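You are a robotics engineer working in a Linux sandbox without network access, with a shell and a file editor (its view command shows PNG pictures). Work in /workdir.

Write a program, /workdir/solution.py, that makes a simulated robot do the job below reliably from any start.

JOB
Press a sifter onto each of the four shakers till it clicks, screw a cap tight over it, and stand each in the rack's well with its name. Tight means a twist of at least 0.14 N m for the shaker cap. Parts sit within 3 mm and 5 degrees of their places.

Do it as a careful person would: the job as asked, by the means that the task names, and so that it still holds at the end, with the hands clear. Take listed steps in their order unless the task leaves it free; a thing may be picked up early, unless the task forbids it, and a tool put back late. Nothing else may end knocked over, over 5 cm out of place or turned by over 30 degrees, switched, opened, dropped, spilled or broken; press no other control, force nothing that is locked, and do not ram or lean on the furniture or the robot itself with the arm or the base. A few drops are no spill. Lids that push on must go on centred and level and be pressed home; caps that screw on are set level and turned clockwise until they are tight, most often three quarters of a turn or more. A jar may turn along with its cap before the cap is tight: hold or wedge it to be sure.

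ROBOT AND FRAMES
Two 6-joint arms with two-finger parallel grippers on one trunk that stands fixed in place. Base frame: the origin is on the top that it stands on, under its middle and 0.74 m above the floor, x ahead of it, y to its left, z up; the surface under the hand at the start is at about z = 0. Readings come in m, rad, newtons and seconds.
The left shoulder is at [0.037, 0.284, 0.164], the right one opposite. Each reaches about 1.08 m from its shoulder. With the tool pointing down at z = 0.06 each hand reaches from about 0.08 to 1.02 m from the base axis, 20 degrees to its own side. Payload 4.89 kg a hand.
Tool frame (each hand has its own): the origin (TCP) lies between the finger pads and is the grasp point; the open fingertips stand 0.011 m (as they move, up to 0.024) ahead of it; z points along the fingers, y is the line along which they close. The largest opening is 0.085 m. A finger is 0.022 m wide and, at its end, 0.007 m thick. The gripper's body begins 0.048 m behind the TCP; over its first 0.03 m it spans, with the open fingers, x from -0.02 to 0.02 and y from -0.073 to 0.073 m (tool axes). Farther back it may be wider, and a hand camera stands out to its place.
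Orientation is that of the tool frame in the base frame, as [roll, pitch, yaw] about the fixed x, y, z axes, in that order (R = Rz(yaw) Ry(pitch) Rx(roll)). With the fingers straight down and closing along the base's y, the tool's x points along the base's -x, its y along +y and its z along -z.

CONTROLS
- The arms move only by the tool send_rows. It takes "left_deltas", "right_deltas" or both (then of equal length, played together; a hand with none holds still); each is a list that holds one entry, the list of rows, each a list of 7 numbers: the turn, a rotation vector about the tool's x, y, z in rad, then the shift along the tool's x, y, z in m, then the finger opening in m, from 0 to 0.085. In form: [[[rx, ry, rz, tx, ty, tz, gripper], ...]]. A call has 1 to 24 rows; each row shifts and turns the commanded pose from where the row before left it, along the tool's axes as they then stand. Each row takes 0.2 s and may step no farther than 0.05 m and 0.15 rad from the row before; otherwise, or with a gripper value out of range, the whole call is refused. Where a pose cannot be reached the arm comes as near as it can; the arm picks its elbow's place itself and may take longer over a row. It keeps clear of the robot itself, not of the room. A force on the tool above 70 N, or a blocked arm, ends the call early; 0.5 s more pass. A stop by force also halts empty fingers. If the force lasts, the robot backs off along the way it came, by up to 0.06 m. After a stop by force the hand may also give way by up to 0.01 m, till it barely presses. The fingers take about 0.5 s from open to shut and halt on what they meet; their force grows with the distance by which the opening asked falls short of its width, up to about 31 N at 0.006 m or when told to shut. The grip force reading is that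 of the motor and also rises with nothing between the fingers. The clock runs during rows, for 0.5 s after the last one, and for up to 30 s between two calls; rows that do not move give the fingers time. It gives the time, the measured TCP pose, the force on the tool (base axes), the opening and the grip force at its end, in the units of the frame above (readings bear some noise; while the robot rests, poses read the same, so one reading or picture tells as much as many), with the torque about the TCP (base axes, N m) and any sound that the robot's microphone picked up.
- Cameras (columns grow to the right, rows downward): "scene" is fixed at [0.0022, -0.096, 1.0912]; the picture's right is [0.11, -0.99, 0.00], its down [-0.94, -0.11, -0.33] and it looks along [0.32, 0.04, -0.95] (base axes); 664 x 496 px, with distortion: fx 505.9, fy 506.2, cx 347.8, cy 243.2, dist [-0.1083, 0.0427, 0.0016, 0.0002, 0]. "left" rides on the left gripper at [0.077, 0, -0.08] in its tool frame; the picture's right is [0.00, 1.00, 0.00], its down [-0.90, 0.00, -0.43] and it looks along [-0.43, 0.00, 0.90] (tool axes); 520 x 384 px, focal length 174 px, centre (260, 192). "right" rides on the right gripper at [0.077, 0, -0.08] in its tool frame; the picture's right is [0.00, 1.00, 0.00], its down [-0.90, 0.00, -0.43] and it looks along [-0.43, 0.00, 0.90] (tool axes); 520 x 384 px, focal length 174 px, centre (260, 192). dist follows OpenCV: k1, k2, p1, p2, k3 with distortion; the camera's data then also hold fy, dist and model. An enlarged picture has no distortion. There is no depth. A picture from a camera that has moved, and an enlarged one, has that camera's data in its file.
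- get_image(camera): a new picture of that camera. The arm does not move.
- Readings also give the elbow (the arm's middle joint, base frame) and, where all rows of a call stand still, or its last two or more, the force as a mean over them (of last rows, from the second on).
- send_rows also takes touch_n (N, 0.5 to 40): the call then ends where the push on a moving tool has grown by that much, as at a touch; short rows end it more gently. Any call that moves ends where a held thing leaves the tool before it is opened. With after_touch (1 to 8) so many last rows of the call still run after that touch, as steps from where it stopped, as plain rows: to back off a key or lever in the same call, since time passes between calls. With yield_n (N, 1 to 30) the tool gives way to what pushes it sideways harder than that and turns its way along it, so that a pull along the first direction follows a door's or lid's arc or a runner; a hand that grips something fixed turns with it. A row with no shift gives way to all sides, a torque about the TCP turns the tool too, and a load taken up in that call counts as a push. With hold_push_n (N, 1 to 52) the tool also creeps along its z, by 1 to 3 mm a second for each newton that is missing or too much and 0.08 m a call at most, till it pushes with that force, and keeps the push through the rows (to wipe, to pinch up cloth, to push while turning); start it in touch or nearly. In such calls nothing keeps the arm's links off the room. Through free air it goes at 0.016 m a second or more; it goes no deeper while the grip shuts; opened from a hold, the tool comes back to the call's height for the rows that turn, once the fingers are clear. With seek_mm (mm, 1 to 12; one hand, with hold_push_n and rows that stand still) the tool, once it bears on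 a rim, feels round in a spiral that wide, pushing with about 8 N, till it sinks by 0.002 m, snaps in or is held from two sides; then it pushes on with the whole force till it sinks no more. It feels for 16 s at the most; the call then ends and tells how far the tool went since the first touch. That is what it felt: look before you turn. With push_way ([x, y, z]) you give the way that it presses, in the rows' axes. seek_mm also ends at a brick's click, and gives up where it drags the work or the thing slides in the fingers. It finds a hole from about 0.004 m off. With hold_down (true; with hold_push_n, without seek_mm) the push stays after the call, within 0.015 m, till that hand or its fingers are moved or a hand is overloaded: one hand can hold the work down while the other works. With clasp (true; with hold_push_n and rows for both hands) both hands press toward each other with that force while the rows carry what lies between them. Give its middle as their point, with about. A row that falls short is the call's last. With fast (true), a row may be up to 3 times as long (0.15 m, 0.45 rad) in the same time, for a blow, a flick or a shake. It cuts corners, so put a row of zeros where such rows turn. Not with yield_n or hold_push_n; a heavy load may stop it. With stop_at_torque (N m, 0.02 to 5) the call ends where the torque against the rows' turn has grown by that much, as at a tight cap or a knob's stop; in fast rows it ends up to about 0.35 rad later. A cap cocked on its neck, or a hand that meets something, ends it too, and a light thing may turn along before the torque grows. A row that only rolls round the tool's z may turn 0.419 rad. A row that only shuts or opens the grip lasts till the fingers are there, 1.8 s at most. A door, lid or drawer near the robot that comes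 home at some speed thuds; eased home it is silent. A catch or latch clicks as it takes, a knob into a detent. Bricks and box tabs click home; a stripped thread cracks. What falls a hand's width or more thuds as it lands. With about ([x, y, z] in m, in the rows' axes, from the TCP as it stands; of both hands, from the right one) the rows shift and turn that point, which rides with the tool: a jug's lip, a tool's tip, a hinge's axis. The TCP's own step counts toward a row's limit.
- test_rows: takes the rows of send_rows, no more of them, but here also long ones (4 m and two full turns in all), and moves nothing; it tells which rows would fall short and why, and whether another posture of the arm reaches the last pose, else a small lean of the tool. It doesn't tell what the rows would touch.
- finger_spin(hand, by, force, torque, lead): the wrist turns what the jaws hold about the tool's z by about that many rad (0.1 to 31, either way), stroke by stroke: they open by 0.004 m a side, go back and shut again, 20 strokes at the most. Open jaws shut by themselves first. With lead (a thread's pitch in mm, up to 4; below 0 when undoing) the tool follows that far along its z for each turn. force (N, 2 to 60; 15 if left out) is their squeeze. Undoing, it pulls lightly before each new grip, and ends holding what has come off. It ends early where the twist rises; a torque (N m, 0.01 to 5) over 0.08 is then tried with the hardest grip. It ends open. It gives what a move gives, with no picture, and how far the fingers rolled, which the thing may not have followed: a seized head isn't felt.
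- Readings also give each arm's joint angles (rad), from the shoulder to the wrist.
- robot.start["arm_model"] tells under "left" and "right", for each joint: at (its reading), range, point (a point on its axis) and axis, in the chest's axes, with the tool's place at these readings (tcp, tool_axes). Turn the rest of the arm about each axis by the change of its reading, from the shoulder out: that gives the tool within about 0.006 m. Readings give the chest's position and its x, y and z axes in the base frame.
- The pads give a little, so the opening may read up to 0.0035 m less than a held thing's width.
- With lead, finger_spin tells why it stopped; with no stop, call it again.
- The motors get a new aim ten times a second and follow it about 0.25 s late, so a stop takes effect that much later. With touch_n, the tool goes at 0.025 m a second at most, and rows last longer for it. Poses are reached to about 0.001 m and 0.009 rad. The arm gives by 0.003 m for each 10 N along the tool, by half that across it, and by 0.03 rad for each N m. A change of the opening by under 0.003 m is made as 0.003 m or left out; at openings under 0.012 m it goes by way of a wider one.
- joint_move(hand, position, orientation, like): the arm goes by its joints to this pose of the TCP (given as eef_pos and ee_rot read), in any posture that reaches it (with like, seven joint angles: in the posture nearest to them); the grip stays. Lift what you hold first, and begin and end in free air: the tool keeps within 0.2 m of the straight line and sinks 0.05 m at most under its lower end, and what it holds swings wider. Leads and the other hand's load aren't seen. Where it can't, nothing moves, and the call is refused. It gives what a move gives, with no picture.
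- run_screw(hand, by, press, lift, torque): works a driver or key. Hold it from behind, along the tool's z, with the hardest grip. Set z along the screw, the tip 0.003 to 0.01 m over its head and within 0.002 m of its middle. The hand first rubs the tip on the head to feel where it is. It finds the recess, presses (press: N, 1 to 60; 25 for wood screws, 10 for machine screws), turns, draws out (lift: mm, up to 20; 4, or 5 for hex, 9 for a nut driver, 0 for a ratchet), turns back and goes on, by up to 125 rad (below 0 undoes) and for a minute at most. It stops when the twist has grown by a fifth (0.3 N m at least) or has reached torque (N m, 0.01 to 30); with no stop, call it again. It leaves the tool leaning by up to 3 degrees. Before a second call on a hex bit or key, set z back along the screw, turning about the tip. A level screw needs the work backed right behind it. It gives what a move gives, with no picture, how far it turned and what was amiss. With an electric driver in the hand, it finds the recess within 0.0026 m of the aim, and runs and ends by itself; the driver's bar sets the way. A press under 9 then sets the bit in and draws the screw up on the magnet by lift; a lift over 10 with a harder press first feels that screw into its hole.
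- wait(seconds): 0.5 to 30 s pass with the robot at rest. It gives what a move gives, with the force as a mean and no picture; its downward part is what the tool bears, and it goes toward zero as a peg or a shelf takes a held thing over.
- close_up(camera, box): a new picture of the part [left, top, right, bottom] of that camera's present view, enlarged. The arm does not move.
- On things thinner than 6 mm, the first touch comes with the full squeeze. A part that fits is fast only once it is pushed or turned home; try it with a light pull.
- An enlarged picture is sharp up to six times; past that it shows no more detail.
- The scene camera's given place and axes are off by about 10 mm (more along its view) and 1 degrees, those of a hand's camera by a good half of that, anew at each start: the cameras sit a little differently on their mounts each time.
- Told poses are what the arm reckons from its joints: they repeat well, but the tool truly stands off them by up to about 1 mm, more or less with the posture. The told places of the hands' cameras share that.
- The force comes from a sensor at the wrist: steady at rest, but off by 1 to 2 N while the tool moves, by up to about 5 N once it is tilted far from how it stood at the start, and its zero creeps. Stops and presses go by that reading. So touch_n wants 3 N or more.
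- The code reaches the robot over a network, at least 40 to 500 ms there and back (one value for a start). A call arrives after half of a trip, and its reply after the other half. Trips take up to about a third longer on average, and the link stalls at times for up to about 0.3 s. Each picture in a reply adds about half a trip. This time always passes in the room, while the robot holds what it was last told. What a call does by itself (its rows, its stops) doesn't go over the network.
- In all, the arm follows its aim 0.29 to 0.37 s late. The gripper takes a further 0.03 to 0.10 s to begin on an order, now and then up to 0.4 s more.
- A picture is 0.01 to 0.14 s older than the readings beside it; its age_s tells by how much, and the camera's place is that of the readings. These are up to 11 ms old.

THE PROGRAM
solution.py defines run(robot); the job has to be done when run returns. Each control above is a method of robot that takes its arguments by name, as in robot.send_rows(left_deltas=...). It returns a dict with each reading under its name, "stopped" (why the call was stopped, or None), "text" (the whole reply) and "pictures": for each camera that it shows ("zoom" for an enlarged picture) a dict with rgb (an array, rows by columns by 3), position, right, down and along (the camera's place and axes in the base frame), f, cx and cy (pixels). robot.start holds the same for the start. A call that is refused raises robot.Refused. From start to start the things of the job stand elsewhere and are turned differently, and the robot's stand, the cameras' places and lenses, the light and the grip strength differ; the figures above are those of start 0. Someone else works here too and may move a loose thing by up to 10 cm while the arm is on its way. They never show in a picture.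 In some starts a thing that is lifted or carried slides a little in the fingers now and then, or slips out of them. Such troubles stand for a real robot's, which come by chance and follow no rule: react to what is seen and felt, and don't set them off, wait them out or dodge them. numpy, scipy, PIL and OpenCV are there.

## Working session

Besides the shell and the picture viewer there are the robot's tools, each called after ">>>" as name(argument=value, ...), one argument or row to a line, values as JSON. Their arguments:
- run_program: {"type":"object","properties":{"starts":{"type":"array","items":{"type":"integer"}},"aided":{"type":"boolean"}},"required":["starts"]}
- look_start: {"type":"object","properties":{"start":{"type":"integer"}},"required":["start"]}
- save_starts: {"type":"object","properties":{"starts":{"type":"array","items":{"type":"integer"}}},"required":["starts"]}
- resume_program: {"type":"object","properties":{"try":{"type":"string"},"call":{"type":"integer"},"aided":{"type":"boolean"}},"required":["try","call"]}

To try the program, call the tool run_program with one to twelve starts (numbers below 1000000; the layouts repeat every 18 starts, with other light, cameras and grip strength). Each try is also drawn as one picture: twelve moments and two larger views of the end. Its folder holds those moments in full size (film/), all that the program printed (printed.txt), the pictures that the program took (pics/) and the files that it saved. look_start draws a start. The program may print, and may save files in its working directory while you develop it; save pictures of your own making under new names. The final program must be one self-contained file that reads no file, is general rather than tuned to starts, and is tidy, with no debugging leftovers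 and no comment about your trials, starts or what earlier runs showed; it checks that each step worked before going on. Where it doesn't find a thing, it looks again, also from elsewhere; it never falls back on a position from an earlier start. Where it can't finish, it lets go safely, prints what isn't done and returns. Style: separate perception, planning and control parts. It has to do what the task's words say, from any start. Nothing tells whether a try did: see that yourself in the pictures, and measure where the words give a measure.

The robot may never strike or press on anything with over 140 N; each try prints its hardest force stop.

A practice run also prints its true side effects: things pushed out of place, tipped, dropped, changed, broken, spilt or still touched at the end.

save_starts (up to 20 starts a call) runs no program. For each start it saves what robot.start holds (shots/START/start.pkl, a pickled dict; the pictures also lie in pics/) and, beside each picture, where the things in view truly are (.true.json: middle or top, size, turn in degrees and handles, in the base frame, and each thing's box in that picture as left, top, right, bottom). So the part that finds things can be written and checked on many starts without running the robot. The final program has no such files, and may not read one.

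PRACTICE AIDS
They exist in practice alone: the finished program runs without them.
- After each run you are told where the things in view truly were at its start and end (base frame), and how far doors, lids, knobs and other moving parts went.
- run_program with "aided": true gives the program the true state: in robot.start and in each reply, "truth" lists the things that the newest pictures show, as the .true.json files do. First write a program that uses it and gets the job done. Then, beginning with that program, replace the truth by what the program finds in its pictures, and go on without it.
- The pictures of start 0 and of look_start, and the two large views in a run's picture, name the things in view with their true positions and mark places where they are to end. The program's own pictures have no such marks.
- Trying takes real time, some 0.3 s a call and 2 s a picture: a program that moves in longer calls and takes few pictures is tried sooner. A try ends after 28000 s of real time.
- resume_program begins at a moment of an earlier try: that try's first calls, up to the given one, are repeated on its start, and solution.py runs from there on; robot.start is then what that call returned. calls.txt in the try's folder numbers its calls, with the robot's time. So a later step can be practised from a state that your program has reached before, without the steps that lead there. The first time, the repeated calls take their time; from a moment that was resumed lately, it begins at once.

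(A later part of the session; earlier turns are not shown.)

```bash
cd /workdir; cat dev/p3_plan.py dev/p3b_choose.py
```

```text
# ============================================================================
# Planning
# ============================================================================

SKYLINE = 0.105
SELF_MARGIN = 0.036
BASE_MARGIN = 0.031
POLE_MARGIN = 0.018
HANDS_MARGIN = 0.012
SHOULDER_UNDERSIDE = 0.085
SHOULDER_SWEEP = 0.21
LINK_SAMPLES = [(link, share) for link, count in ((2, 3), (3, 7), (4, 3), (5, 9), (6, 3), (7, 3), (8, 3))
                for share in np.linspace(0, 1, count)]


def segment_distance(points, ends):
    """Distances from points (n, p, 3) to segments (n or 1, s, 2, 3), as (n, p, s)."""
    start, span = ends[:, None, :, 0], ends[:, None, :, 1] - ends[:, None, :, 0]
    offset = points[:, :, None] - start
    share = np.clip(np.sum(offset * span, -1) / np.sum(span * span, -1), 0, 1)
    return np.linalg.norm(offset - share[..., None] * span, axis=-1)


def part_distance(points, part):
    offset = points - (part.foot + part.top) / 2
    along = offset @ part.axis
    radial = np.linalg.norm(offset - along[..., None] * part.axis, axis=-1) - part.radius
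    axial = np.abs(along) - np.linalg.norm(part.top - part.foot) / 2
    return np.hypot(np.maximum(radial, 0), np.maximum(axial, 0)) + np.minimum(np.maximum(radial, axial), 0)


@dataclass
class Stance:
    """An arm as the planner sees it; held is a part in the tool frame."""

    side: str
    joints: np.ndarray
    gap: float
    held: Part = None

    def but(self, **changes):
        return replace(self, **changes)


class Planner:
    """Collision checks and paths."""

    def __init__(self, kinematics, world):
        self.kinematics, self.world = kinematics, world

    def room(self, arm, joints, other=None, ignore=(), floor=0.0):
        """Room to spare, beyond the margins, for each row of joint angles of one arm."""
        joints = np.atleast_2d(joints)
        result = np.full(len(joints), -1.0)
        low, high = self.swing_range(arm)
        valid = np.flatnonzero((joints[:, 0] >= low) & (joints[:, 0] <= high))
        for chunk in np.array_split(valid, 1 + len(valid) // 400):
            if len(chunk):
                result[chunk] = self._room(arm, joints[chunk], other, ignore, floor)
        return result

    def hinders(self, part, sides=SIDES):
        """Whether a part stands so near an arm's base, and so high, that the shoulder housing can sweep it."""
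        return part.top[2] > SHOULDER_UNDERSIDE and any(
            np.linalg.norm((part.top - self.kinematics[side].base)[:2]) < SHOULDER_SWEEP for side in sides)

    def swing_range(self, arm):
        """How far the arm may swing before its shoulder housing meets a shaker that stands near its base."""
        kinematics, now = self.kinematics[arm.side], arm.joints[0]
        low, high = -math.pi, math.pi
        for part in self.world.parts:
            if self.hinders(part, [arm.side]):
                x, y, _ = (part.top - kinematics.base) * kinematics.mirror
                over, half = math.atan2(-x, y), math.atan2(0.05, math.hypot(x, y))
                if over < now:
                    low = max(low, min(over + half, now - 0.02))
                else:
                    high = min(high, max(over - half, now + 0.02))
        return low, high

    def _room(self, arm, joints, other, ignore, floor):
        world, radii = self.world, Kinematics.LINK_RADII
        poses, links = self.kinematics[arm.side].forward(joints)
        hand = hand_spheres(arm.gap)
        load = arm.held.spheres() if arm.held else np.empty((0, 4))
        link, share = (np.array(column) for column in zip(*LINK_SAMPLES))
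        limb = links[:, link, 0] + share[:, None] * (links[:, link, 1] - links[:, link, 0])
        points = np.concatenate([carried(poses, hand), limb, carried(poses, load)], 1)
        size = np.concatenate([hand[:, 3], radii[link], load[:, 3]])
        is_hand = np.arange(len(size)) < len(hand)
        is_load = np.arange(len(size)) >= len(size) - len(load)
        is_limb = ~is_hand & ~is_load
        fine = size < 0.01
        moving = np.concatenate([np.ones(len(hand), bool), link >= 5, np.ones(len(load), bool)])
        margin = np.where(fine, 0.003, np.where(is_limb, 0.018, 0.007))
        ground = np.where(fine, 0.0, margin) - 0.003 * is_load

        rooms = [points[:, moving, 2] - floor - (size + ground)[moving],
                 np.min(world.walls - points[..., :2], -1) - size - margin]
        rooms += [board.distance(points) - size - ground for board in world.boards]
        for box in world.leaflet:
            rooms.append(box.distance(points) - size - margin - 0.005)
        if world.rack and world.rack not in ignore:
            rooms.append(world.rack.distance(points) - size - margin)
        if floor < SKYLINE:
            rooms += [part_distance(points, part) - size - margin for part in world.parts if part not in ignore]

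        def guard(for_hand):
            return size + np.select([is_load, is_hand], [0.012, for_hand], SELF_MARGIN)

        rooms.append((segment_distance(points, POLE[None]) - POLE_RADII).min(-1) - guard(POLE_MARGIN))
        own = segment_distance(points, links[:, :6]) - radii[:6]
        wrist = np.concatenate([np.zeros(len(hand), bool), link >= 6, np.zeros(len(load), bool)])
        rooms.append((own[:, :, :4].min(-1) - guard(BASE_MARGIN))[:, wrist | ~is_limb])
        rooms.append((own[:, :, 4:].min(-1) - size - 0.02)[:, ~is_limb])
        if other:
            pose, its_links = self.kinematics[other.side].forward(other.joints)
            rooms.append((segment_distance(points, its_links) - radii).min(-1) - guard(SELF_MARGIN))
            its_hand = np.vstack([hand_spheres(other.gap)] + ([other.held.spheres()] if other.held else []))
            apart = np.linalg.norm(points[:, :, None] - carried(pose, its_hand)[:, None], axis=-1) - its_hand[:, 3]
            rooms.append((apart.min(-1) - size - np.where(is_limb, SELF_MARGIN, HANDS_MARGIN))[:, ~is_load])
        return np.min([room.min(1) for room in rooms], axis=0)

    def fits(self, part, ignore):
        """Whether a part could be at its place without being in anything else."""
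        world, (points, size) = self.world, np.hsplit(part.spheres(), [3])
        posts = np.array([[kinematics.base * [1, 1, 0], kinematics.base] for kinematics in self.kinematics.values()] + [POLE[0]])
        gaps = [box.distance(points) for box in (world.rack, *world.leaflet, *world.boards)]
        gaps += [part_distance(points, other) for other in world.parts if other not in ignore]
        gaps += [np.min(segment_distance(points[None], posts[None])[0] - [*Kinematics.LINK_RADII[[0, 0]], POLE_RADII[0]], 1)]
        return world.on_table(part.centre) and np.min(gaps - size.T) > -0.003

    def hand(self, arm):
        """Spheres that cover a hand, with some to spare."""
        hand = hand_spheres(arm.gap)
        return np.column_stack([carried(self.kinematics[arm.side].forward(arm.joints)[0], hand)[0], hand[:, 3] + 0.002])

    def body(self, arm):
        """Spheres that cover an arm and the pole, with some to spare."""
        links = self.kinematics[arm.side].forward(arm.joints)[1][0]
        spheres = [self.hand(arm), [(*(links[0, 1] + 0.055 * heading(yaw)), 0.028) for yaw in np.arange(12) * math.pi / 6]]
        for (start, end), radius in zip(np.vstack([links[1:], POLE]), np.append(Kinematics.LINK_RADII[1:], POLE_RADII)):
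            count = 2 + int(np.linalg.norm(end - start) / 0.03)
            spheres.append(np.column_stack([np.linspace(start, end, count), np.full(count, radius + 0.01)]))
        return np.vstack(spheres)

    def solve(self, side, poses):
        return self.kinematics[side].inverse(poses)

    def line_room(self, arm, start, end, **checks):
        """Least room along a straight move of the tool."""
        joints = self.solve(arm.side, np.concatenate([start[None], between(start, end)]))
        if np.isnan(joints).any() or np.abs(np.diff(joints, axis=0)).max() > 0.4:
            return -1.0
        return self.room(arm, joints, **checks).min()

    def way_out(self, arm, pose, other, ignore=(), least=0.02):
        """The pose above the skyline to which the tool can go straight from this one, or None."""
        ways = [-pose[:3, 2], unit(UP - pose[:3, 2]), UP]
        for way in ways[::-1] if arm.held else ways:
            if way[2] > 0.3:
                poses = np.array([shifted(pose, way * back) for back in np.arange(least, 0.28, 0.01)])
                free = self.room(arm, self.solve(arm.side, poses), other, floor=SKYLINE) > 0.005
                start = shifted(pose, way * (0.015 if arm.held else 0))
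                if free.any() and self.line_room(arm, start, poses[free.argmax()], other=other, ignore=ignore) >= 0:
                    return poses[free.argmax()]
        return None

    def route(self, arm, goal, other, floor=SKYLINE):
        """Tool poses along a free way from the arm's joints to the goal's, or None."""
        kinematics = self.kinematics[arm.side]
        ends = np.array([arm.joints, goal])
        least = min(0.0, self.room(arm, ends, other, floor=floor).min() - 0.002)
        nodes = ends
        for attempt in range(2):
            if attempt:
                vias = self._vias(arm.side, ends)
                nodes = np.vstack([ends, vias[self.room(arm, vias, other, floor=floor) > 0.01]])
            lengths = np.linalg.norm((nodes[:, None] - nodes) * [1, 1, 0.7, 0.3, 0.3, 0.1], axis=-1) + 0.05
            checked = {}
            while len(checked) < 700:
                cost, previous = dijkstra(lengths, indices=1, return_predecessors=True)
                if not np.isfinite(cost[0]):
                    break
                chain = [0]
                while chain[-1] != 1:
                    chain.append(previous[chain[-1]])
                edges = list(zip(chain, chain[1:]))
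                for a, b in edges:
                    if (a, b) not in checked:
                        count = 2 + int(np.abs((nodes[a] - nodes[b]) * [40, 40, 30, 15, 15, 10]).max())
                        checked[a, b] = np.linspace(nodes[a], nodes[b], count)
                        if self.room(arm, checked[a, b], other, floor=floor).min() < least:
                            lengths[a, b] = lengths[b, a] = 0
                            break
                else:
                    return kinematics.forward(np.vstack([checked[edge] for edge in edges]))[0]
        return None

    def _vias(self, side, ends):
        """Postures to pass through: the wrist set as on the direct way, at other reaches and heights."""
        kinematics, vias = self.kinematics[side], []
        for share, swing in ((0, 0), (0.5, 0), (1, 0), (0, 0.4), (1, 0.4), (0, -0.4), (1, -0.4)):
            joints = ends[0] + share * (ends[1] - ends[0]) + [swing, 0, 0, 0, 0, 0]
            pose = kinematics.forward(joints)[0][0]
            outward = heading(joints[0]) * kinematics.mirror
            reach = (pose[:3, 3] - kinematics.base) @ outward
            for out, height in itertools.product((reach, 0.25, 0.33, 0.42), (pose[2, 3], 0.2, 0.28, 0.36, 0.44)):
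                vias.append(shifted(pose, outward * (out - reach) + UP * (height - pose[2, 3])))
        return np.unique(self.solve(side, np.array(vias)).round(3), axis=0)



# Ways to hold an upright part: the fingertips' height above its foot, how far they reach past its axis, and a cost.
HOLDS = {"sifter": [(0.002, 0.004, 0)], "cap": [(0.004, 0.009, 0), (0.007, 0.004, 0.5)],
         "shaker": [(0.033, 0.009, 0), (0.040, 0.004, 0.5)], "capped": [(0.0665, 0.009, 0)]}
LYING_LEANS = (0.7, 0.87, 1.05, 1.2, 1.57, 1.9, 2.2)
DETOUR = 5.0
STROKE = 0.036
LEVEL = 0.07
YAWS = np.arange(24) * math.pi / 12
WIND = 2.85
WORK_SPOT = np.array([0.22, 0.0, 0.0])


def station(side, x, y, z, pitch=0.0, yaw=0.0):
    """A pose for the left hand, or its mirror image for the right one."""
    sign = 1 if side == "left" else -1
    return frame(turn(UP * sign * yaw) @ turn([0, pitch, 0]) @ pointing_down(0), (x, sign * y, z))


def parking(side):
    return station(side, 0.45, 0.38, 0.35)


def lying_grasps(shaker):
    """Tool poses that grip a lying shaker, with their costs; those that can't stand it up afterwards cost more."""
    tip, poses, costs = fingertip(2 * shaker.radius), [], []
    first, second = across(shaker.axis)
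    hand = hand_spheres(2 * shaker.radius + RELEASE)
    for side, roll, lean, back, depth in itertools.product((1, -1), (0, -0.2, 0.2, -0.4, 0.4), LYING_LEANS,
                                                           (0, 0.015), (0.012, 0.006)):
        axes = turn(shaker.axis * roll) @ tool_axes(-math.cos(lean) * shaker.axis - math.sin(lean) * second, side * first)
        poses.append(frame(axes, shaker.centre - back * shaker.axis - axes[:, 2] * (tip - depth)))
        over_foot = (apply(poses[-1], hand[:, :3]) - shaker.foot) @ shaker.axis - hand[:, 3]
        stands = lean < 1.3 and np.min(over_foot - 0.008 * (hand[:, 3] > 0.01)) > 0
        costs.append((1 if stands else DETOUR + 1) + abs(lean - 0.8) + 3 * abs(roll) + 30 * back - 60 * depth)
    return np.array(poses), np.array(costs)


def grasp_poses(part):
    """Tool poses that grip a part across its axis, and what each costs in risk and in further steps."""
    if not part.lying:
        return top_grasps(part)
    if part.kind == "shaker":
        return lying_grasps(part)
    return map(np.concatenate, zip(top_grasps(part), top_grasps(part.reversed())))


def top_grasps(part):
    tip, poses, costs = fingertip(2 * part.radius), [], []
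    first, second = across(part.axis)
    holds = HOLDS["capped" if "cap" in part.fitted else part.kind]
    for yaw, lean, (height, depth, extra) in itertools.product(YAWS, np.arange(-4, 5) * 0.24, holds):
        closing = math.cos(yaw) * first + math.sin(yaw) * second
        axes = tool_axes(turn(closing * lean) @ -part.axis, closing)
        low_side = -np.sign(round(axes[:, 0] @ part.axis, 6))
        corner = np.array([0.011 * low_side, 0, tip])
        aim = np.array([0.006 * low_side * (depth < 0.008), 0, tip - depth])
        poses.append(frame(axes, part.foot + part.axis * (height + axes @ (aim - corner) @ part.axis) - axes @ aim))
        costs.append(1.5 * abs(lean) + extra + (2 if lean and holds is not HOLDS["shaker"] else 0))
    return np.array(poses), np.array(costs)


def rolling_presses(shaker, way):
    """Tool poses, with their costs, whose shut fingertips touch the top of a lying shaker, to roll it along a way."""
    top = shaker.centre - 0.008 * shaker.axis + UP * shaker.radius
    corners = np.array(list(itertools.product((-0.011, 0.011), (-0.007, 0.007), [fingertip(0)])))
    poses, costs = [], []
    for lean, toward, yaw in itertools.product((0.3, 0.5, 0.7, 0.9), YAWS[::3], YAWS[::3]):
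        axes = turn(UP * math.atan2(way[1], way[0])) @ turn(heading(toward) * lean) @ pointing_down(yaw)
        depths = corners @ axes.T @ (0.2 * way - UP)
        poses.append(frame(axes, top - axes @ corners[depths > depths.max() - 0.0005].mean(0)))
< truncated lines 285-311 >
...aised a little where the fingertips would meet the ground before a sifter or cap does."""
    hand = hand_spheres(2 * held.radius)
    lowest = np.min(carried(poses, hand)[0, :, 2] - hand[:, 3])
    rise = 0.0 if held.kind == "shaker" else np.clip(ground + 0.001 - lowest, 0, 0.015)
    return np.array([shifted(pose, UP * rise) for pose in poses])


def hangs_well(held, lean=LEVEL):
    """Whether a held part is upright under the hand, in the middle of the pads and neither too deep nor too shallow."""
    under = held.foot[2] - fingertip(2 * held.radius)
    return (angle_between(held.axis, -UP) < lean and abs(held.centre[0]) < 0.005 + 0.003 * (held.kind == "shaker")
            and -0.002 < under < held.height - 0.004 + sum(RISE[kind] for kind in held.fitted))


class Search:
    """Where a mouth may truly lie, round the place where it was seen; each touch on its rim narrows that down."""

    def __init__(self, seen):
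        line = np.linspace(-0.0036, 0.0036, 37)
        self.places = seen + np.stack(np.meshgrid(line, line, [0]), -1)[:, :, 0]
        self.odds = np.exp(-np.sum((self.places - seen) ** 2, -1) / (2 * 0.0011 ** 2))

    def best(self):
        return self.places.reshape(-1, 3)[ndimage.gaussian_filter(self.odds, 2).argmax()]

    def missed(self, place, hint):
        """The part met the rim at a place. The hint points toward the mouth, the longer the surer."""
        offsets = (self.places - place)[..., :2]
        distances = np.linalg.norm(offsets, axis=-1) + 1e-6
        self.odds *= np.interp(distances, (0.0003, 0.0008), (0.1, 1)) * np.exp(offsets @ hint[:2] / distances)


@dataclass
class Approach:
    """A pose among the things, and the one above the skyline from which the tool goes straight to it."""

    side: str
    pose: np.ndarray
    entry: np.ndarray
    gap: float
    cost: float


class Chooser:
    """Picks grasps, places, viewpoints and the pose in which the two hands meet.

    failed: tool poses at which a step went wrong; they cost more from then on.
    """

    def __init__(self, planner):
        self.planner, self.world, self.failed = planner, planner.world, []

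    @contextlib.contextmanager
    def trying(self, pose):
        try:
            yield
        except Exception:
            self.failed.append(pose)
            raise

    def parked(self, side):
        return Stance(side, self.planner.solve(side, parking(side))[0], FULL_OPEN)

    def idle(self, side):
        """The other arm, parked."""
        return self.parked(SIDES[side == "left"])

    def ranked(self, arm, poses, costs, ignore, also=()):
        """The poses that have room, with their costs, the cheapest first; also lists further stances to check."""
        joints, other = self.planner.solve(arm.side, poses), self.idle(arm.side)
        room = np.min([self.planner.room(stance, joints, other, ignore) for stance in (arm, *also)], 0)
        travel = np.abs(np.nan_to_num(joints) - arm.joints) @ [0.1, 0.1, 0.1, 0.05, 0.05, 0.04]
        costs = costs + travel + 0.3 * np.maximum(np.abs(np.nan_to_num(joints[:, 5])) - 2.6, 0)
        for pose in self.failed:
            near = np.linalg.norm(poses[:, :3, 3] - pose[:3, 3], axis=1) < 0.03
            alike = np.einsum("nij,ij->n", poses[:, :3, :3], pose[:3, :3]) > 2.7
            costs = costs + near * (1.0 + alike)
        return [(poses[index], costs[index]) for index in np.argsort(costs) if room[index] >= 0]

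    def in_view(self, side, pose, point):
        """Whether the hand camera sees a point past both arms and the pole."""
        sight = np.linspace(apply(pose, CAMERA), point, 12)[None]
        links = self.planner.kinematics[side].forward(self.planner.solve(side, pose))[1][:, :6]
        its_links = self.planner.kinematics[self.idle(side).side].forward(self.idle(side).joints)[1]
        ends = np.concatenate([links, its_links, POLE[None]], 1)
        radii = np.concatenate([Kinematics.LINK_RADII[:6], Kinematics.LINK_RADII, POLE_RADII])
        return (segment_distance(sight, ends) - radii).min() > 0.022

    def viewpoint(self, arm, point, distance, yaws=YAWS, leans=(0, 0.4, 0.8)):
        """A pose above the skyline from which the camera looks at a point, or None."""
        turns = [(turn(heading(toward) * lean) @ pointing_down(yaw), lean) for lean in leans
                 for toward in (YAWS[::3] if lean else [0]) for yaw in yaws]
        poses = np.array([frame(axes, point - axes @ [0.045, 0, distance]) for axes, _ in turns])
        for pose, _ in self.ranked(arm, poses, np.array([lean for _, lean in turns]), ()):
            free = self.planner.room(arm, self.planner.solve(arm.side, pose), floor=SKYLINE)[0] > 0
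            if free and self.in_view(arm.side, pose, point):
                return pose
        return None

    def hover(self, arm, foot, winding):
        """A pose that holds a part upright over a point, with what lies below in view, or None."""
        poses = standing_poses(arm.held, foot)
        wound = np.nan_to_num(self.planner.solve(arm.side, poses)[:, 5]) * self.planner.kinematics[arm.side].mirror[1]
        return next((pose for pose, _ in self.ranked(arm, poses, winding * wound, ())
                     if self.in_view(arm.side, pose, foot * [1, 1, 0.3])), None)

    def grasp(self, part, stances, ignore=()):
        """The best way for one of the arms to take a part, or None."""
        poses, costs = grasp_poses(part)
        options, ignore = [], [part, *ignore]
        for stance, (slack, extra) in itertools.product(stances, ((0.022, 0), (0.011, 0.4))):
            arm = stance.but(gap=2 * part.radius + slack, held=None)
            far = 0.8 * np.linalg.norm(part.centre[:2] - self.planner.kinematics[arm.side].base[:2])
            options += [(arm, pose, cost) for pose, cost in
                        self.ranked(arm, poses, costs + extra + far, ignore, [arm.but(gap=2 * part.radius)])]
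        for arm, pose, cost in sorted(options, key=lambda option: option[2])[:120]:
            other, held = self.idle(arm.side), part.moved(np.linalg.inv(pose))
            entry = self.planner.way_out(arm, pose, other, ignore)
            if (entry is not None and self.in_view(arm.side, entry, part.centre)
                    and self.planner.way_out(arm.but(gap=2 * part.radius, held=held), pose, other, ignore) is not None):
                return Approach(arm.side, pose, entry, arm.gap, cost)
        return None

    def rolling(self, shaker, stances):
        """The way along which a lying shaker soonest rolls to where it can be grasped and how to press on it, or None."""
        ways = [side * across(shaker.axis)[0] for side in (1, -1)]
        for strokes in range(1, 7):
            for way in ways:
                rolled = shaker.moved(frame(position=way * strokes * STROKE / 2))
                if not self.planner.fits(rolled, [shaker]):
                    ways = [other for other in ways if other is not way]
                elif self.grasp(rolled, stances, [shaker]) and (plan := self.pressing(shaker, way, stances)):
                    return way, plan
        return None

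    def pressing(self, shaker, way, stances):
        """How one of the arms can press on a lying shaker and roll it one stroke along a way, or None."""
        arms = [stance.but(gap=0.0, held=None) for stance in stances]
        options = [(arm, *option) for arm in arms for option in self.ranked(arm, *rolling_presses(shaker, way), [shaker])]
        for arm, pose, cost in sorted(options, key=lambda option: option[2])[:60]:
            checks = dict(other=self.idle(arm.side), ignore=[shaker])
            entry, end = self.planner.way_out(arm, shifted(pose, UP * 0.008), **checks), shifted(pose, (way - 0.2 * UP) * STROKE)
            if (entry is not None and self.in_view(arm.side, entry, shaker.centre)
                    and min(self.planner.line_room(arm, end, other, **checks) for other in (pose, entry)) >= 0):
                return Approach(arm.side, pose, entry, 0.0, cost)
        return None

    def delivery(self, arm, poses, ignore=(), costs=0.0, least=0.02):
        """The best of some poses at which to let go of the held part, or None."""
        opened, other = arm.but(gap=2 * arm.held.radius + RELEASE, held=None), self.idle(arm.side)
        for pose, cost in self.ranked(arm, poses, costs, ignore, [opened])[:12]:
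            entry = self.planner.way_out(arm, pose, other, ignore, least)
            if entry is not None and self.planner.way_out(opened, pose, other, ignore) is not None:
                return Approach(arm.side, pose, entry, opened.gap, cost)
        return None

    def can_work_at(self, foot, sides=SIDES, ignore=()):
        """Whether the hands can spin, pointing down, over a shaker that stands level at a point."""
        if abs(self.world.off_boards(foot)) < RADIUS["shaker"] + 0.013:
            return False
        poses = np.array([frame(pointing_down(yaw), foot + UP * height) for yaw in YAWS[::2] for height in (0.088, 0.2)])
        for side in sides:
            joints = self.planner.solve(side, poses)
            joints = joints[~np.isnan(joints[:, 0])]
            arm = self.parked(side).but(gap=0.06)
            if len(joints) < len(poses) - 2 or self.planner.room(arm, joints, self.idle(side), ignore).min() < 0.002:
                return False
        return True

    def free_spots(self, space):
        """Level places, well apart, with space round them; those near the work spot and with more space first."""
        world = self.world
        spots = np.array([(x, y, 0.0) for x in np.arange(0.12, 0.52, 0.015) for y in np.arange(-0.45, 0.45, 0.015)])
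        gaps = [world.rack.outside(spots) + 0.01] + [box.distance(spots) - 0.02 for box in world.leaflet]
        for part in world.parts:
            ends = np.array([[[part.foot, part.top + 1e-4]]]) * [1, 1, 0]
            gaps.append(segment_distance(spots[None], ends)[0, :, 0] - part.radius)
        gaps = np.min(gaps, 0)
        spots[:, 2] = world.ground(spots)
        costs = np.linalg.norm((spots - WORK_SPOT)[:, :2], axis=1) - 4 * np.minimum(gaps, space + 0.025) + 5 * spots[:, 2]
        good = (gaps > space) & (np.abs(world.off_boards(spots)) > space - 0.015) & world.on_table(spots, 0.08)
        spots = spots[good][np.argsort(costs[good])]
        while len(spots):
            yield spots[0]
            spots = spots[np.linalg.norm(spots - spots[0], axis=1) > 0.025]

    def placings(self, arm, posed, spaces, sides):
        """Ways to set the held part down, in one of some poses, where the given hands can work on it."""
        for space in spaces:
            spots = (spot for spot in self.free_spots(space) if self.can_work_at(spot, sides))
            for spot in itertools.islice(spots, 20):
                if plan := self.delivery(arm, sparing_fingers(posed(arm.held, spot), arm.held, spot[2])):
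                    yield plan

    def put_down(self, arm):
        """Where to stand the held part, or None. One that can't be stood up is laid down so that the next grasp can."""
        options = []
        if arm.held.axis[2] < -0.3:
            options += [self.placings(arm, standing_poses, (0.05, 0.04), sides)
                        for sides in ([SIDES] * (arm.held.kind == "shaker") + [[arm.side]])]
        if abs(arm.held.axis[0]) > 0.5:
            options += [filter(functools.partial(self.stands_next, arm), self.placings(arm, lying_poses, (0.07,), SIDES)),
                        self.placings(arm, lying_poses, (0.07, 0.055), [arm.side])]
        return next(itertools.chain(*options), None)

    def stands_next(self, arm, plan):
        grasp = self.grasp(arm.held.moved(plan.pose), [self.parked(side) for side in SIDES])
        return grasp is not None and grasp.cost < DETOUR

    def side_grips(self, shaker):
        """Level tool poses, camera up, that grip a shaker near its foot."""
        first, second = across(shaker.axis)
        alongs = [math.cos(yaw) * first + math.sin(yaw) * second for yaw in YAWS]
        return np.array([frame(tool_axes(along, np.cross(along, shaker.axis)),
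                               shaker.foot + 0.022 * shaker.axis - 0.004 * along) for along in alongs])

    def meeting(self, worker, holder):
        """The worker's pose in the air at which the holder can grip the shaker, and the holder's pose, or None."""
        planner, holder = self.planner, holder.but(gap=2 * worker.held.radius + RELEASE)
        for height, x, y in itertools.product((0.16, 0.2), (0.32, 0.28, 0.36, 0.24), (0, 0.06, -0.06)):
            poses = standing_poses(worker.held, np.array([x, y, height]))
            joints = planner.solve(worker.side, poses)
            reached = ~np.isnan(joints[:, 0])
            if reached.sum() < len(poses) - 1 or planner.room(worker, joints[reached], floor=SKYLINE).min() < 0:
                continue
            wound = joints[:, 5] * planner.kinematics[worker.side].mirror[1]
            pose = poses[np.nanargmin(np.abs(wound + WIND - 0.3))]
            grips = self.side_grips(worker.held.moved(pose))
            lines = np.array([[shifted(grip, -back * grip[:3, 2]) for back in (0, 0.04, 0.08)] for grip in grips])
            its_joints = planner.solve(holder.side, lines)
            room = np.min([planner.room(holder, its_joints, worker.but(joints=spun, gap=0.06, held=None), floor=SKYLINE)
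                           for spun in joints[reached][::2]], 0).reshape(-1, 3).min(1)
            bend = np.sin(np.nan_to_num(its_joints[::3, 4]))
            if room.max() > 0:
                return pose, grips[np.argmax(np.where(room > 0, np.minimum(room, 0.006) + 0.01 * bend, -1))]
        return None

    def handover(self, giver, taker):
        """Level poses in the air at which the two hands face each other and grip a disc crosswise, or None."""
        planner, part = self.planner, giver.held.reversed()
        opened, taker = (arm.but(gap=2 * part.radius + RELEASE, held=None) for arm in (giver, taker))
        reach = part.foot + part.axis * (HOLDS[part.kind][0][0] + fingertip(2 * part.radius))
        grips = [frame(tool_axes(-part.axis, side * unit(np.cross(part.axis, [0, 1, 0]))), reach) for side in (1, -1)]
        turns = [tool_axes(heading(yaw), turn(heading(yaw) * roll) @ UP) for yaw in YAWS for roll in YAWS[::3]]
        for height, x in itertools.product((0.32, 0.38), (0.3, 0.34, 0.26)):
            poses = np.array([frame(axes, (x, 0, height)) for axes in turns])
            for (pose, _), grip in itertools.product(self.ranked(giver, poses, 0.0, ()), grips):
                joints = planner.solve(giver.side, pose)[0]
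                line = np.array([pose @ grip @ frame(position=-back * UP) for back in (0, 0.03, 0.06, 0.09)])
                if min(planner.room(giver, joints, floor=SKYLINE).min(),
                       planner.room(taker, planner.solve(taker.side, line), opened.but(joints=joints), floor=SKYLINE).min()) > 0:
                    return pose, pose @ grip
        return None
```

```bash
cd /workdir; cat dev/p4_control.py dev/p4b_eyes.py; cat dev/x_log.py
```

```text
# ============================================================================
# Control
# ============================================================================

ROW_SHIFT = 0.049
ROW_TURN = 0.148
ROW_ROLL = 0.41
TOUCH = 4.0
GUARD = 6.0
GIVE = 0.0003


class Trouble(Exception):
    """A step did not work out; the job looks again and retries."""


class NoWay(Trouble):
    """The planner knows no free way; nothing has moved."""


class Link:
    """The line to the robot: keeps the last readings and what was heard."""

    def __init__(self, robot):
        self.robot, self.last, self.sounds = robot, robot.start, []

    def call(self, control, **arguments):
        try:
            reply = getattr(self.robot, control)(**arguments)
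        except self.robot.Refused as refusal:
            raise Trouble(f"a call was refused: {refusal}") from refusal
        if "left_eef_pos" in reply:
            self.last = reply
        self.sounds += [line for line in reply["text"].splitlines() if line.startswith("heard")]
        return reply


class Arm:
    """One arm: its last readings and its moves.

    held: the part in the fingers, in the tool frame.
    retreat: while the tool is down among the things, the place to which it can go straight back.
    """

    def __init__(self, link, side):
        self.link, self.side = link, side
        self.opening, self.held, self.retreat = FULL_OPEN, None, None

    def reading(self, name):
        return np.array(self.link.last[f"{self.side}_{name}"], float)

    @property
    def pose(self):
        return frame(Rotation.from_euler("xyz", self.reading("ee_rot")).as_matrix(), self.reading("eef_pos"))

    @property
    def joints(self):
        return np.delete(self.reading("joint angles"), 2)

    @property
    def gap(self):
        return float(self.reading("finger_gap"))

    @property
    def wrench(self):
        return np.array([self.reading("ft_force"), self.reading("wrist_torque")])

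    @property
    def wound(self):
        """How far the wrist is turned clockwise from its middle."""
        return self.joints[5] * (1 if self.side == "right" else -1)

    @property
    def load(self):
        """The held part in the base frame."""
        return self.held.moved(self.pose)

    @property
    def stance(self):
        return Stance(self.side, self.joints, self.gap, self.held)

    def row(self, spin=(0, 0, 0), shift=(0, 0, 0)):
        return [float(value) for value in (*spin, *shift, self.opening)]

    def rows_through(self, poses, step):
        """Rows from the present pose through the given ones; they start and end gently."""
        rows, last = [], self.pose
        for index, pose in enumerate(poses):
            if index + 1 < len(poses):
                leap = np.linalg.inv(last) @ poses[index + 1]
                ease = min(1.0, 0.5 + 0.25 * len(rows))
                if (np.linalg.norm(leap[:3, 3]) < step * ease
                        and np.linalg.norm(turn_vector(leap[:3, :3])) < 0.98 * ROW_TURN * ease):
                    continue
            for stop in between(last, pose, min(ROW_SHIFT, 1.1 * step), ROW_TURN):
                change = np.linalg.inv(last) @ stop
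                rows.append(self.row(turn_vector(change[:3, :3]), change[:3, 3]))
                last = stop
        return rows

    def send(self, rows, **options):
        """Play rows; gives why they were stopped, or None."""
        for first in range(0, len(rows), 24):
            stopped = self.link.call("send_rows", **{f"{self.side}_deltas": [rows[first:first + 24]]}, **options)["stopped"]
            if self.held and not self.spans(self.held):
                lost, self.held = self.held, None
                raise Trouble(f"the {lost.label} slipped out of the {self.side} hand")
            if stopped:
                return stopped
        return None

    def rest(self, count, **options):
        return self.send([self.row()] * count, **options)

    def miss(self, target):
        pose = self.pose
        return np.linalg.norm(pose[:3, 3] - target[:3, 3]), np.linalg.norm(turn_vector(pose[:3, :3].T @ target[:3, :3]))

    def follow(self, poses, step=0.045, **options):
        target = poses[-1]
        for _ in range(2):
            stopped = self.send(self.rows_through(poses, step), **options)
            distance, angle = self.miss(target)
            if not stopped and distance < 0.004 and angle < 0.05:
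                return
            if stopped or distance > 0.02 or angle > 0.1:
                break
            poses = [target]
        raise Trouble(f"the {self.side} arm did not arrive ({stopped or 'it fell short'})")

    def line(self, target, step=0.03, **options):
        self.follow(between(self.pose, target, 0.005, 0.03), step, **options)

    def settle(self, target):
        """Go straight to a pose and take out what error remains."""
        for _ in range(3):
            distance, angle = self.miss(target)
            if distance < 0.0004 and angle < 0.008:
                break
            self.line(target)

    def shift(self, shift):
        """A row that shifts the tool along the base axes."""
        return self.row(shift=shift @ self.pose[:3, :3])

    def bring(self, foot):
        """Hold the part upright with its foot exactly at a point.

        The joints stick on very small steps, so each correction goes by way of the same small loop.
        """
        aside = np.array([0.002, 0.002, 0.0])
        self.line(posing(self.pose, self.held, self.held.standing(foot)))
        for _ in range(4):
            error = foot - self.load.foot
            if np.linalg.norm(error[:2]) < 0.0003:
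                break
            self.send([self.shift(step) for step in (error + aside + 0.003 * UP, -aside, -0.002 * UP, -0.001 * UP)])

    def touch(self, depth, step=0.001):
        """Go slowly down by a depth at most; True if something was met on the way."""
        return bool(self.send([self.shift(-step * UP)] * math.ceil(depth / step), touch_n=TOUCH))

    def steady_wrench(self):
        """The force on the tool and the torque about the held part's foot, as the mean of a few readings."""
        readings = []
        for _ in range(2):
            self.rest(2)
            readings.append(self.wrench)
        force, torque = np.mean(readings, 0)
        return np.array([force, torque - np.cross(self.load.foot - self.pose[:3, 3], force)])

    def sink(self, height):
        """Lower the held part till it bears on something; True if its foot is then at about a height."""
        for _ in range(3):
            free = self.wrench[0, 2]
            if not self.touch(self.load.foot[2] - height + 0.004):
                raise Trouble(f"the {self.held.label} met nothing")
            if abs(self.load.foot[2] - height) < 0.002:
                return True
            self.send([self.shift(-0.002 * UP), self.row(), self.row()])
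            if self.wrench[0, 2] - free > 2:
                break
        return abs(self.load.foot[2] - height) < 0.003

    def ease_off(self):
        """Rise till the tool no longer presses down."""
        self.send([self.shift(UP * GIVE * max(self.wrench[0, 2] - 2, 0) / 2)] * 2)

    def roll(self, angle):
        count = math.ceil(abs(angle) / ROW_ROLL)
        if count and self.send([self.row(UP * angle / count)] * count):
            raise Trouble(f"the {self.side} wrist was blocked")

    def screw(self, angle, lead=0.0, **options):
        """Turn the held part clockwise about its own axis, and advance by the lead for each turn."""
        count, inward = math.ceil(angle / ROW_TURN), -self.held.axis
        step = inward * angle / count
        return self.send([self.row(step, step * lead / math.tau)] * count, about=self.held.top.tolist(), **options)

    def spans(self, part):
        return -0.005 < self.gap - 2 * part.radius < 0.002

    def grip(self, opening):
        if opening != self.opening:
            self.opening = opening
            self.rest(1)

    def seize(self, part):
        """Shut the fingers on a part; they centre it between them."""
        self.grip(0.0)
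        if not self.spans(part):
            raise Trouble(f"the {self.side} hand missed the {part.label}")
        held = part.moved(np.linalg.inv(self.pose))
        if held.kind != "shaker" and held.axis[2] > 0:
            held = held.reversed()
        self.held = replace(held, centre=held.centre * [1, 0, 1], axis=unit(held.axis * [1, 0, 1]))

    def release(self):
        """Open the fingers a little; gives the part as it was left."""
        part, self.held = self.load, None
        self.grip(2 * part.radius + RELEASE)
        return part

    def back_out(self):
        if self.retreat is not None:
            self.line(frame(self.pose[:3, :3], self.retreat))
            self.retreat = None


class Mover:
    """Moves the two arms about above the things."""

    def __init__(self, link, planner):
        self.planner = planner
        self.arms = {side: Arm(link, side) for side in SIDES}

    def other(self, arm):
        return self.arms[SIDES[arm.side == "left"]]

    def travel(self, arm, pose):
        arm.back_out()
        distance, angle = arm.miss(pose)
        if distance > 0.002 or angle > 0.01:
            path = self.planner.route(arm.stance, self.planner.solve(arm.side, pose)[0], self.other(arm).stance)
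            if path is None:
                raise NoWay(f"the {arm.side} arm has no free way")
            arm.follow(path)

    def park(self, arm):
        self.travel(arm, parking(arm.side))

    def park_both(self):
        first, second = self.arms.values()
        with contextlib.suppress(NoWay):
            self.park(first)
        self.park(second)
        self.park(first)

    def go(self, arm, pose):
        """Take one arm to a pose, with the other one out of its way."""
        self.park(self.other(arm))
        self.travel(arm, pose)

    def enter(self, arm, entry):
        """Go to a pose from which the tool will go down among the things."""
        self.go(arm, entry)
        arm.retreat = entry[:3, 3]


# ============================================================================
# Looking
# ============================================================================

TILES = ((0, 0.05, 0.56, 0.61), (0.44, 0.05, 1, 0.61))
STATIONS = ((0.45, 0.38, 0.35, 0), (0.32, 0.40, 0.30, 0.3), (0.27, 0.14, 0.30, 0.3), (0.40, 0.12, 0.35, 0))
NOOKS = ((0.25, 0.52), (0.45, 0.5), (0.6, 0.35), (0.4, 0.12), (0.2, 0.08), (0.02, 0.17), (0.17, 0.32))
CLEAR_EDGES = {"shaker": 0.25, "sifter": 0.31, "cap": 0.33, "rack": 0.2}


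class Eyes:
    """Takes pictures with the hand cameras and measures single things in them."""

    def __init__(self, link, mover):
        self.link, self.mover, self.world = link, mover, mover.planner.world
        self.cameras = {side: Camera() for side in SIDES}
        self.first = {side: (View(link.last["pictures"][side], self.cameras[side], self.body()), arm.pose)
                      for side, arm in mover.arms.items()}

    def body(self):
        return np.vstack([self.mover.planner.body(arm.stance) for arm in self.mover.arms.values()])

    def shot(self, arm, box, near=False):
        """An enlarged picture; if it is of something near, only the hand can be in the way."""
        reply = self.link.call("close_up", camera=arm.side, box=[round(edge) for edge in box])
        body = self.mover.planner.hand(arm.stance) if near else self.body()
        view = View(reply["pictures"]["zoom"], self.cameras[arm.side], body)
        if arm.held:
            hide_part([view], arm.load)
        return view

    def tiles(self, arm):
        return [self.shot(arm, np.multiply(tile, np.tile(self.first[arm.side][0].size, 2))) for tile in TILES]

    def zoom(self, arm, point, radius, near=True):
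        """An enlarged picture of what lies round a point."""
        view, tool = self.first[arm.side]
        point = apply(tool @ np.linalg.inv(arm.pose), point)
        depth = (point - view.eye) @ view.pose[:3, 2]
        half = view.size * np.clip(view.focal * radius / depth / view.size[1], 1 / 12, 1 / 2)
        corner = np.clip(view.project(point) - half, 0, view.size - 2 * half)
        return self.shot(arm, [*corner, *(corner + 2 * half)], near)

    def sees(self, arm, part):
        """The part as a new picture shows it on the table, near where it was; None if it isn't there."""
        view = self.zoom(arm, part.centre, 0.065 if part.kind == "shaker" else 0.05)
        found, strength = inspect(part, view, self.world)
        return found if strength > CLEAR_EDGES[part.kind] else None

    def check_part(self, arm, part):
        """Measure a part on the table afresh; the world takes the result."""
        found = self.sees(arm, part)
        if not found:
            raise Trouble(f"the {part.label} is not where it was")
        self.world.replace(part, found)
        return found

    def check_held(self, arm):
        """Measure how the held part sits in the fingers."""
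        view = self.zoom(arm, arm.load.centre, 0.055 if arm.held.kind == "shaker" else 0.035)
        view.unmask()
        held, strength = measure_held(arm.held, view, arm.pose)
        if strength < CLEAR_EDGES["shaker"]:
            raise Trouble(f"the {held.label} does not sit well in the fingers")
        arm.held = held

    def check_rack(self, arm):
        """Measure the rack afresh; the shakers in its wells follow."""
        world = self.world
        view = self.zoom(arm, apply(world.rack.pose, UP * RACK[2]), 0.12)
        racked = [part for part in world.of_kind("shaker") if world.in_well(part)]
        for part in world.of_kind("shaker"):
            hide_part([view], part)
        pose, strength = fit(SHAPES["rack"], world.rack.pose, [view], leeway(0.004, spin=0.02), 0.008)
        if strength < CLEAR_EDGES["rack"]:
            raise Trouble("the rack is not where it was")
        world.rack.pose = pose
        for part in racked:
            world.replace(part, part.standing(world.well(part.name)))


class Survey:
    """Looks over the whole table and fills in the world."""

    def __init__(self, eyes, mover, chooser):
        self.eyes, self.mover, self.chooser, self.world = eyes, mover, chooser, eyes.world
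        self.calibrated = False

    def run(self, shakers, thorough):
        views = self.tour([functools.partial(self.from_station, values) for values in STATIONS])
        for camera in self.eyes.cameras.values():
            if camera.wood is None:
                camera.wood = wood_tone([view for view in views if view.camera is camera])
        if not self.read(views, shakers, False) or thorough:
            views += self.tour([functools.partial(self.into_nook, nook) for nook in NOOKS])
            if not self.read(views, shakers, False) or thorough:
                self.read(views, shakers, True)

    def tour(self, looks):
        views = []
        for arm in self.mover.arms.values():
            for look in looks:
                views += look(arm)
            self.mover.park(arm)
        return views

    def reach(self, arm, pose):
        """Go to a pose if there is one and a way leads to it."""
        try:
            if pose is not None:
                self.mover.go(arm, pose)
        except NoWay:
            return False
        return pose is not None

    def from_station(self, values, arm):
        return self.eyes.tiles(arm) if self.reach(arm, station(arm.side, *values)) else []

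    def into_nook(self, nook, arm):
        point = station(arm.side, *nook, 0)[:3, 3]
        pose = self.chooser.viewpoint(arm.stance, point, 0.24)
        return [self.eyes.zoom(arm, point, 0.16, near=False)] if self.reach(arm, pose) else []

    def over_rack(self, yaw, arm):
        point = apply(self.world.rack.pose, UP * RACK[2])
        pose = self.chooser.viewpoint(arm.stance, point, 0.125, yaw + np.array([0, -0.3, 0.3]), [0])
        return [self.eyes.zoom(arm, point, 0.11, near=False)] if self.reach(arm, pose) else []

    def read(self, views, shakers, thorough):
        """Fill in the world from pictures; True if they show all that the job needs."""
        world = self.world
        if not self.read_fixtures(views):
            return False
        if not self.calibrated:
            self.calibrate(views)
            self.read_fixtures(views)
        world.near, world.far, world.right, world.left = find_table(views) or (world.near, world.far, world.right, world.left)
        world.boards = find_boards(views)
        held = [arm.held for arm in self.mover.arms.values() if arm.held]
        sought = [shaker for shaker in shakers if all(part.name != shaker.name for part in held)]
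        world.parts = find_parts(views, world, sought, thorough)
        world.push_back_walls()
        kinds = [part.kind for part in world.parts + held]
        return kinds.count("shaker") == len(shakers) and all(
            kinds.count(kind) >= sum(kind not in shaker.fitted for shaker in shakers) for kind in RISE)

    def read_fixtures(self, views):
        world = self.world
        for view in views:
            view.unmask()
        leaflet = find_leaflet(views)
        if leaflet:
            world.leaflet = [leaflet]
            for view in views:
                view.hide(leaflet.corners(0.005))
        pose = find_rack(views, world)
        if pose is not None:
            world.rack = Box(fit(SHAPES["rack"], pose, views, leeway(0.005, spin=0.03), 0.01)[0], RACK)
            world.wells = world.wells or name_wells(views, world.rack.pose)
        return pose is not None

    def calibrate(self, views):
        """Find how each camera sits on its mount, from near and far views of the rack."""
        near = self.tour([functools.partial(self.over_rack, yaw) for yaw in (-2.4, -1.2, 0, 1.2, 2.4)])
        for side, camera in self.eyes.cameras.items():
            misfit = calibrate(camera, [view for view in near + views if view.camera is camera], self.world.rack.pose)
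            if misfit > 0.001:
                camera.error = np.zeros(6)
                raise Trouble(f"the {side} camera's pictures of the rack do not agree")
        self.calibrated = True


# ---- dev logging (not part of the final program) ----
import pickle, time, traceback
DEV = {"n": 0, "truth": [], "pics": 0, "shots": []}
def _mm(v): return np.round(np.asarray(v) * 1000, 1).tolist()
_CALLS = open("moves.txt", "w"); _LOG = open("log.txt", "w"); _print = print
def print(*a, **k):
    _print(*a, file=_LOG, flush=True)
    if not str(a[0]).startswith("  ["): _print(str(a[0])[:110])
def _say(*a): print(f"  [{DEV['n']} t{DEV.get('t', 0):.0f}]", *a)
def _true(part):
    name = {"sifter": "sifter", "cap": "shaker cap"}.get(part.kind, part.label)
    c = [t for t in DEV["truth"] if t["name"] == name]
    if not c: return ""
    t = min(c, key=lambda t: np.linalg.norm(part.centre - t["centre"]))
    return f"err {_mm(part.centre - t['centre'])} tilt {math.degrees(part.tilt):.1f}/{t['tilt']}"
def _wrap(cls, name, after=None, before=None):
    old = getattr(cls, name)
    def new(self, *a, **k):
        if before: before(self, *a, **k)
        r = old(self, *a, **k)
        if after: after(self, r, *a, **k)
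        return r
    setattr(cls, name, new)
def _call(self, r, control, **k):
    DEV["n"] += 1; DEV["t"] = r.get("time_s", DEV.get("t", 0))
    if r["pictures"]:
        DEV["truth"] = r.get("truth", []); DEV["pics"] += 1
    odd = [l for l in r["text"].splitlines() if l.startswith("heard") or (l.startswith("stopped") and "as much as was asked" not in l)]
    if "left_eef_pos" in r and control != "close_up":
        for s in SIDES:
            rows = k.get(s + "_deltas")
            if rows: _print(DEV["n"], DEV["t"], s, len(rows[0]), "sum", np.sum(rows[0], 0)[:6].round(4).tolist(), rows[0][-1][6], {a: b for a, b in k.items() if "deltas" not in a}, "->",
                            *[r[s + "_" + n] for n in ("eef_pos", "ee_rot", "ft_force", "wrist_torque", "finger_gap")], file=_CALLS, flush=True)
    if odd: _say("!", " | ".join(odd)[:260])
_wrap(Link, "call", _call)
def _shot(self, view, arm, box, near=False):
    DEV["shots"].append(dict(n=DEV["n"], side=arm.side, png=cv2.imencode(".png", view.rgb.astype(np.uint8))[1], told=view.told, f=view.focal, mid=view.middle,
                             body=view.body.astype(np.float32), tool=arm.pose, held=arm.held and vars(arm.held), truth=DEV["truth"]))
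_wrap(Eyes, "shot", _shot)
def _logfn(name, show):
    old = globals()[name]
    def new(*a, **k):
        r = old(*a, **k); show(r, *a, **k); return r
    globals()[name] = new
def _meas(r, part, views, *a, **k): DEV["s"] = max(DEV.get("s", 0), r[1])
_logfn("measure", _meas)
_logfn("measure_held", lambda r, part, view, tool: _say(f"held {part.label} s{r[1]:.2f} at {_mm(r[0].centre)} moved {_mm(r[0].centre - part.centre)} lean {np.degrees(r[0].axis[:2]).round(1).tolist()}", _true(r[0].moved(tool))))
_logfn("calibrate", lambda r, cam, views, rack: _say("cal", _mm(cam.error[:3]), np.degrees(cam.error[3:]).round(2).tolist(), "misfit", _mm(r), len(views)))
_wrap(Eyes, "sees", lambda s, r, arm, part: _say(f"sees {part.label} s{DEV['s']:.2f}", r and f"{'FLIPPED ' * r.flipped}{_mm(r.centre)} shift {np.linalg.norm(r.centre - part.centre) * 1000:.1f} {_true(r)}"), lambda s, *a: DEV.update(s=0))
def _rack(s, r, arm):
    t = [t for t in DEV["truth"] if t["name"] == "shaker rack"]
    _say("rack", _mm(s.world.rack.pose[:2, 3]), t and f"err {_mm(s.world.rack.pose[:2, 3] - t[0]['centre'][:2])}")
_wrap(Eyes, "check_rack", _rack)
_wrap(Survey, "read", lambda s, r, views, shakers, th: _say("survey", r, "T" * th, len(views), f"boards {len(s.world.boards)} table {s.world.far:.2f} {s.world.left:.2f}", " ".join(f"{p.label[:3]}{'L' * p.lying}{'W' * bool(p.name and s.world.in_well(p))}({p.centre[0]:.3f},{p.centre[1]:.3f})" for p in s.world.parts), f"cpu {time.process_time():.0f}"))
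_wrap(Arm, "touch", lambda s, r, *a: _say("touch", r, s.held and f"{s.held.label} foot {_mm(s.load.foot)}", "F", s.reading("ft_force").tolist()))
def _bring(s, r, foot): _say("bring", _mm(foot), "left", _mm(s.load.foot - foot), "calls", DEV["n"] - DEV["b"], f"tilt {math.degrees(s.load.tilt):.1f}", "W", s.wrench.tolist())
_wrap(Arm, "bring", _bring, lambda *a: DEV.update(b=DEV["n"]))
_wrap(Arm, "rest", lambda s, r, *a, **k: None)
_wrap(Arm, "seize", lambda s, r, part: _say(f"seize {s.side} {part.label} gap {s.gap} gf {s.reading('gripper_force')} lean {angle_between(s.held.axis, -UP):.2f}"))
_wrap(Arm, "screw", lambda s, r, angle, *a, **k: _say(f"screw {angle:.2f} stop {bool(r)} wound {s.wound:.2f} top {_mm(s.load.top)} F {s.reading('ft_force').tolist()} Tz {s.reading('wrist_torque')[2]}"))
_wrap(Job, "press", lambda s, r, arm, d: _say("press", r, "F", arm.reading("ft_force").tolist(), "tcp", _mm(arm.pose[2, 3])))
def _check(self, *a):
    robot, self.link.robot = self.link.robot, None
    start = self.link.last
    pickle.dump(self, open(f"state_{DEV['n']}.pkl", "wb")) if DEV.get("keep") else None
    self.link.robot = robot
for _n in ("assemble", "press_sifter", "start_cap", "tighten", "stand_in_well", "round"):
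    _wrap(Job, _n, None, (lambda n: lambda s, *a: _say("==", n, *[getattr(x, "label", getattr(x, "side", x)) for x in a]))(_n))
def run(robot):
    job = Job(robot)
    try:
        job.run()
    except Exception:
        print(traceback.format_exc())
    finally:
        _say("end pics", DEV["pics"], "cpu", round(time.process_time()))
        pickle.dump(dict(shots=DEV["shots"], cams={s: vars(c) for s, c in job.eyes.cameras.items()}), open("shots.pkl", "wb"))
```

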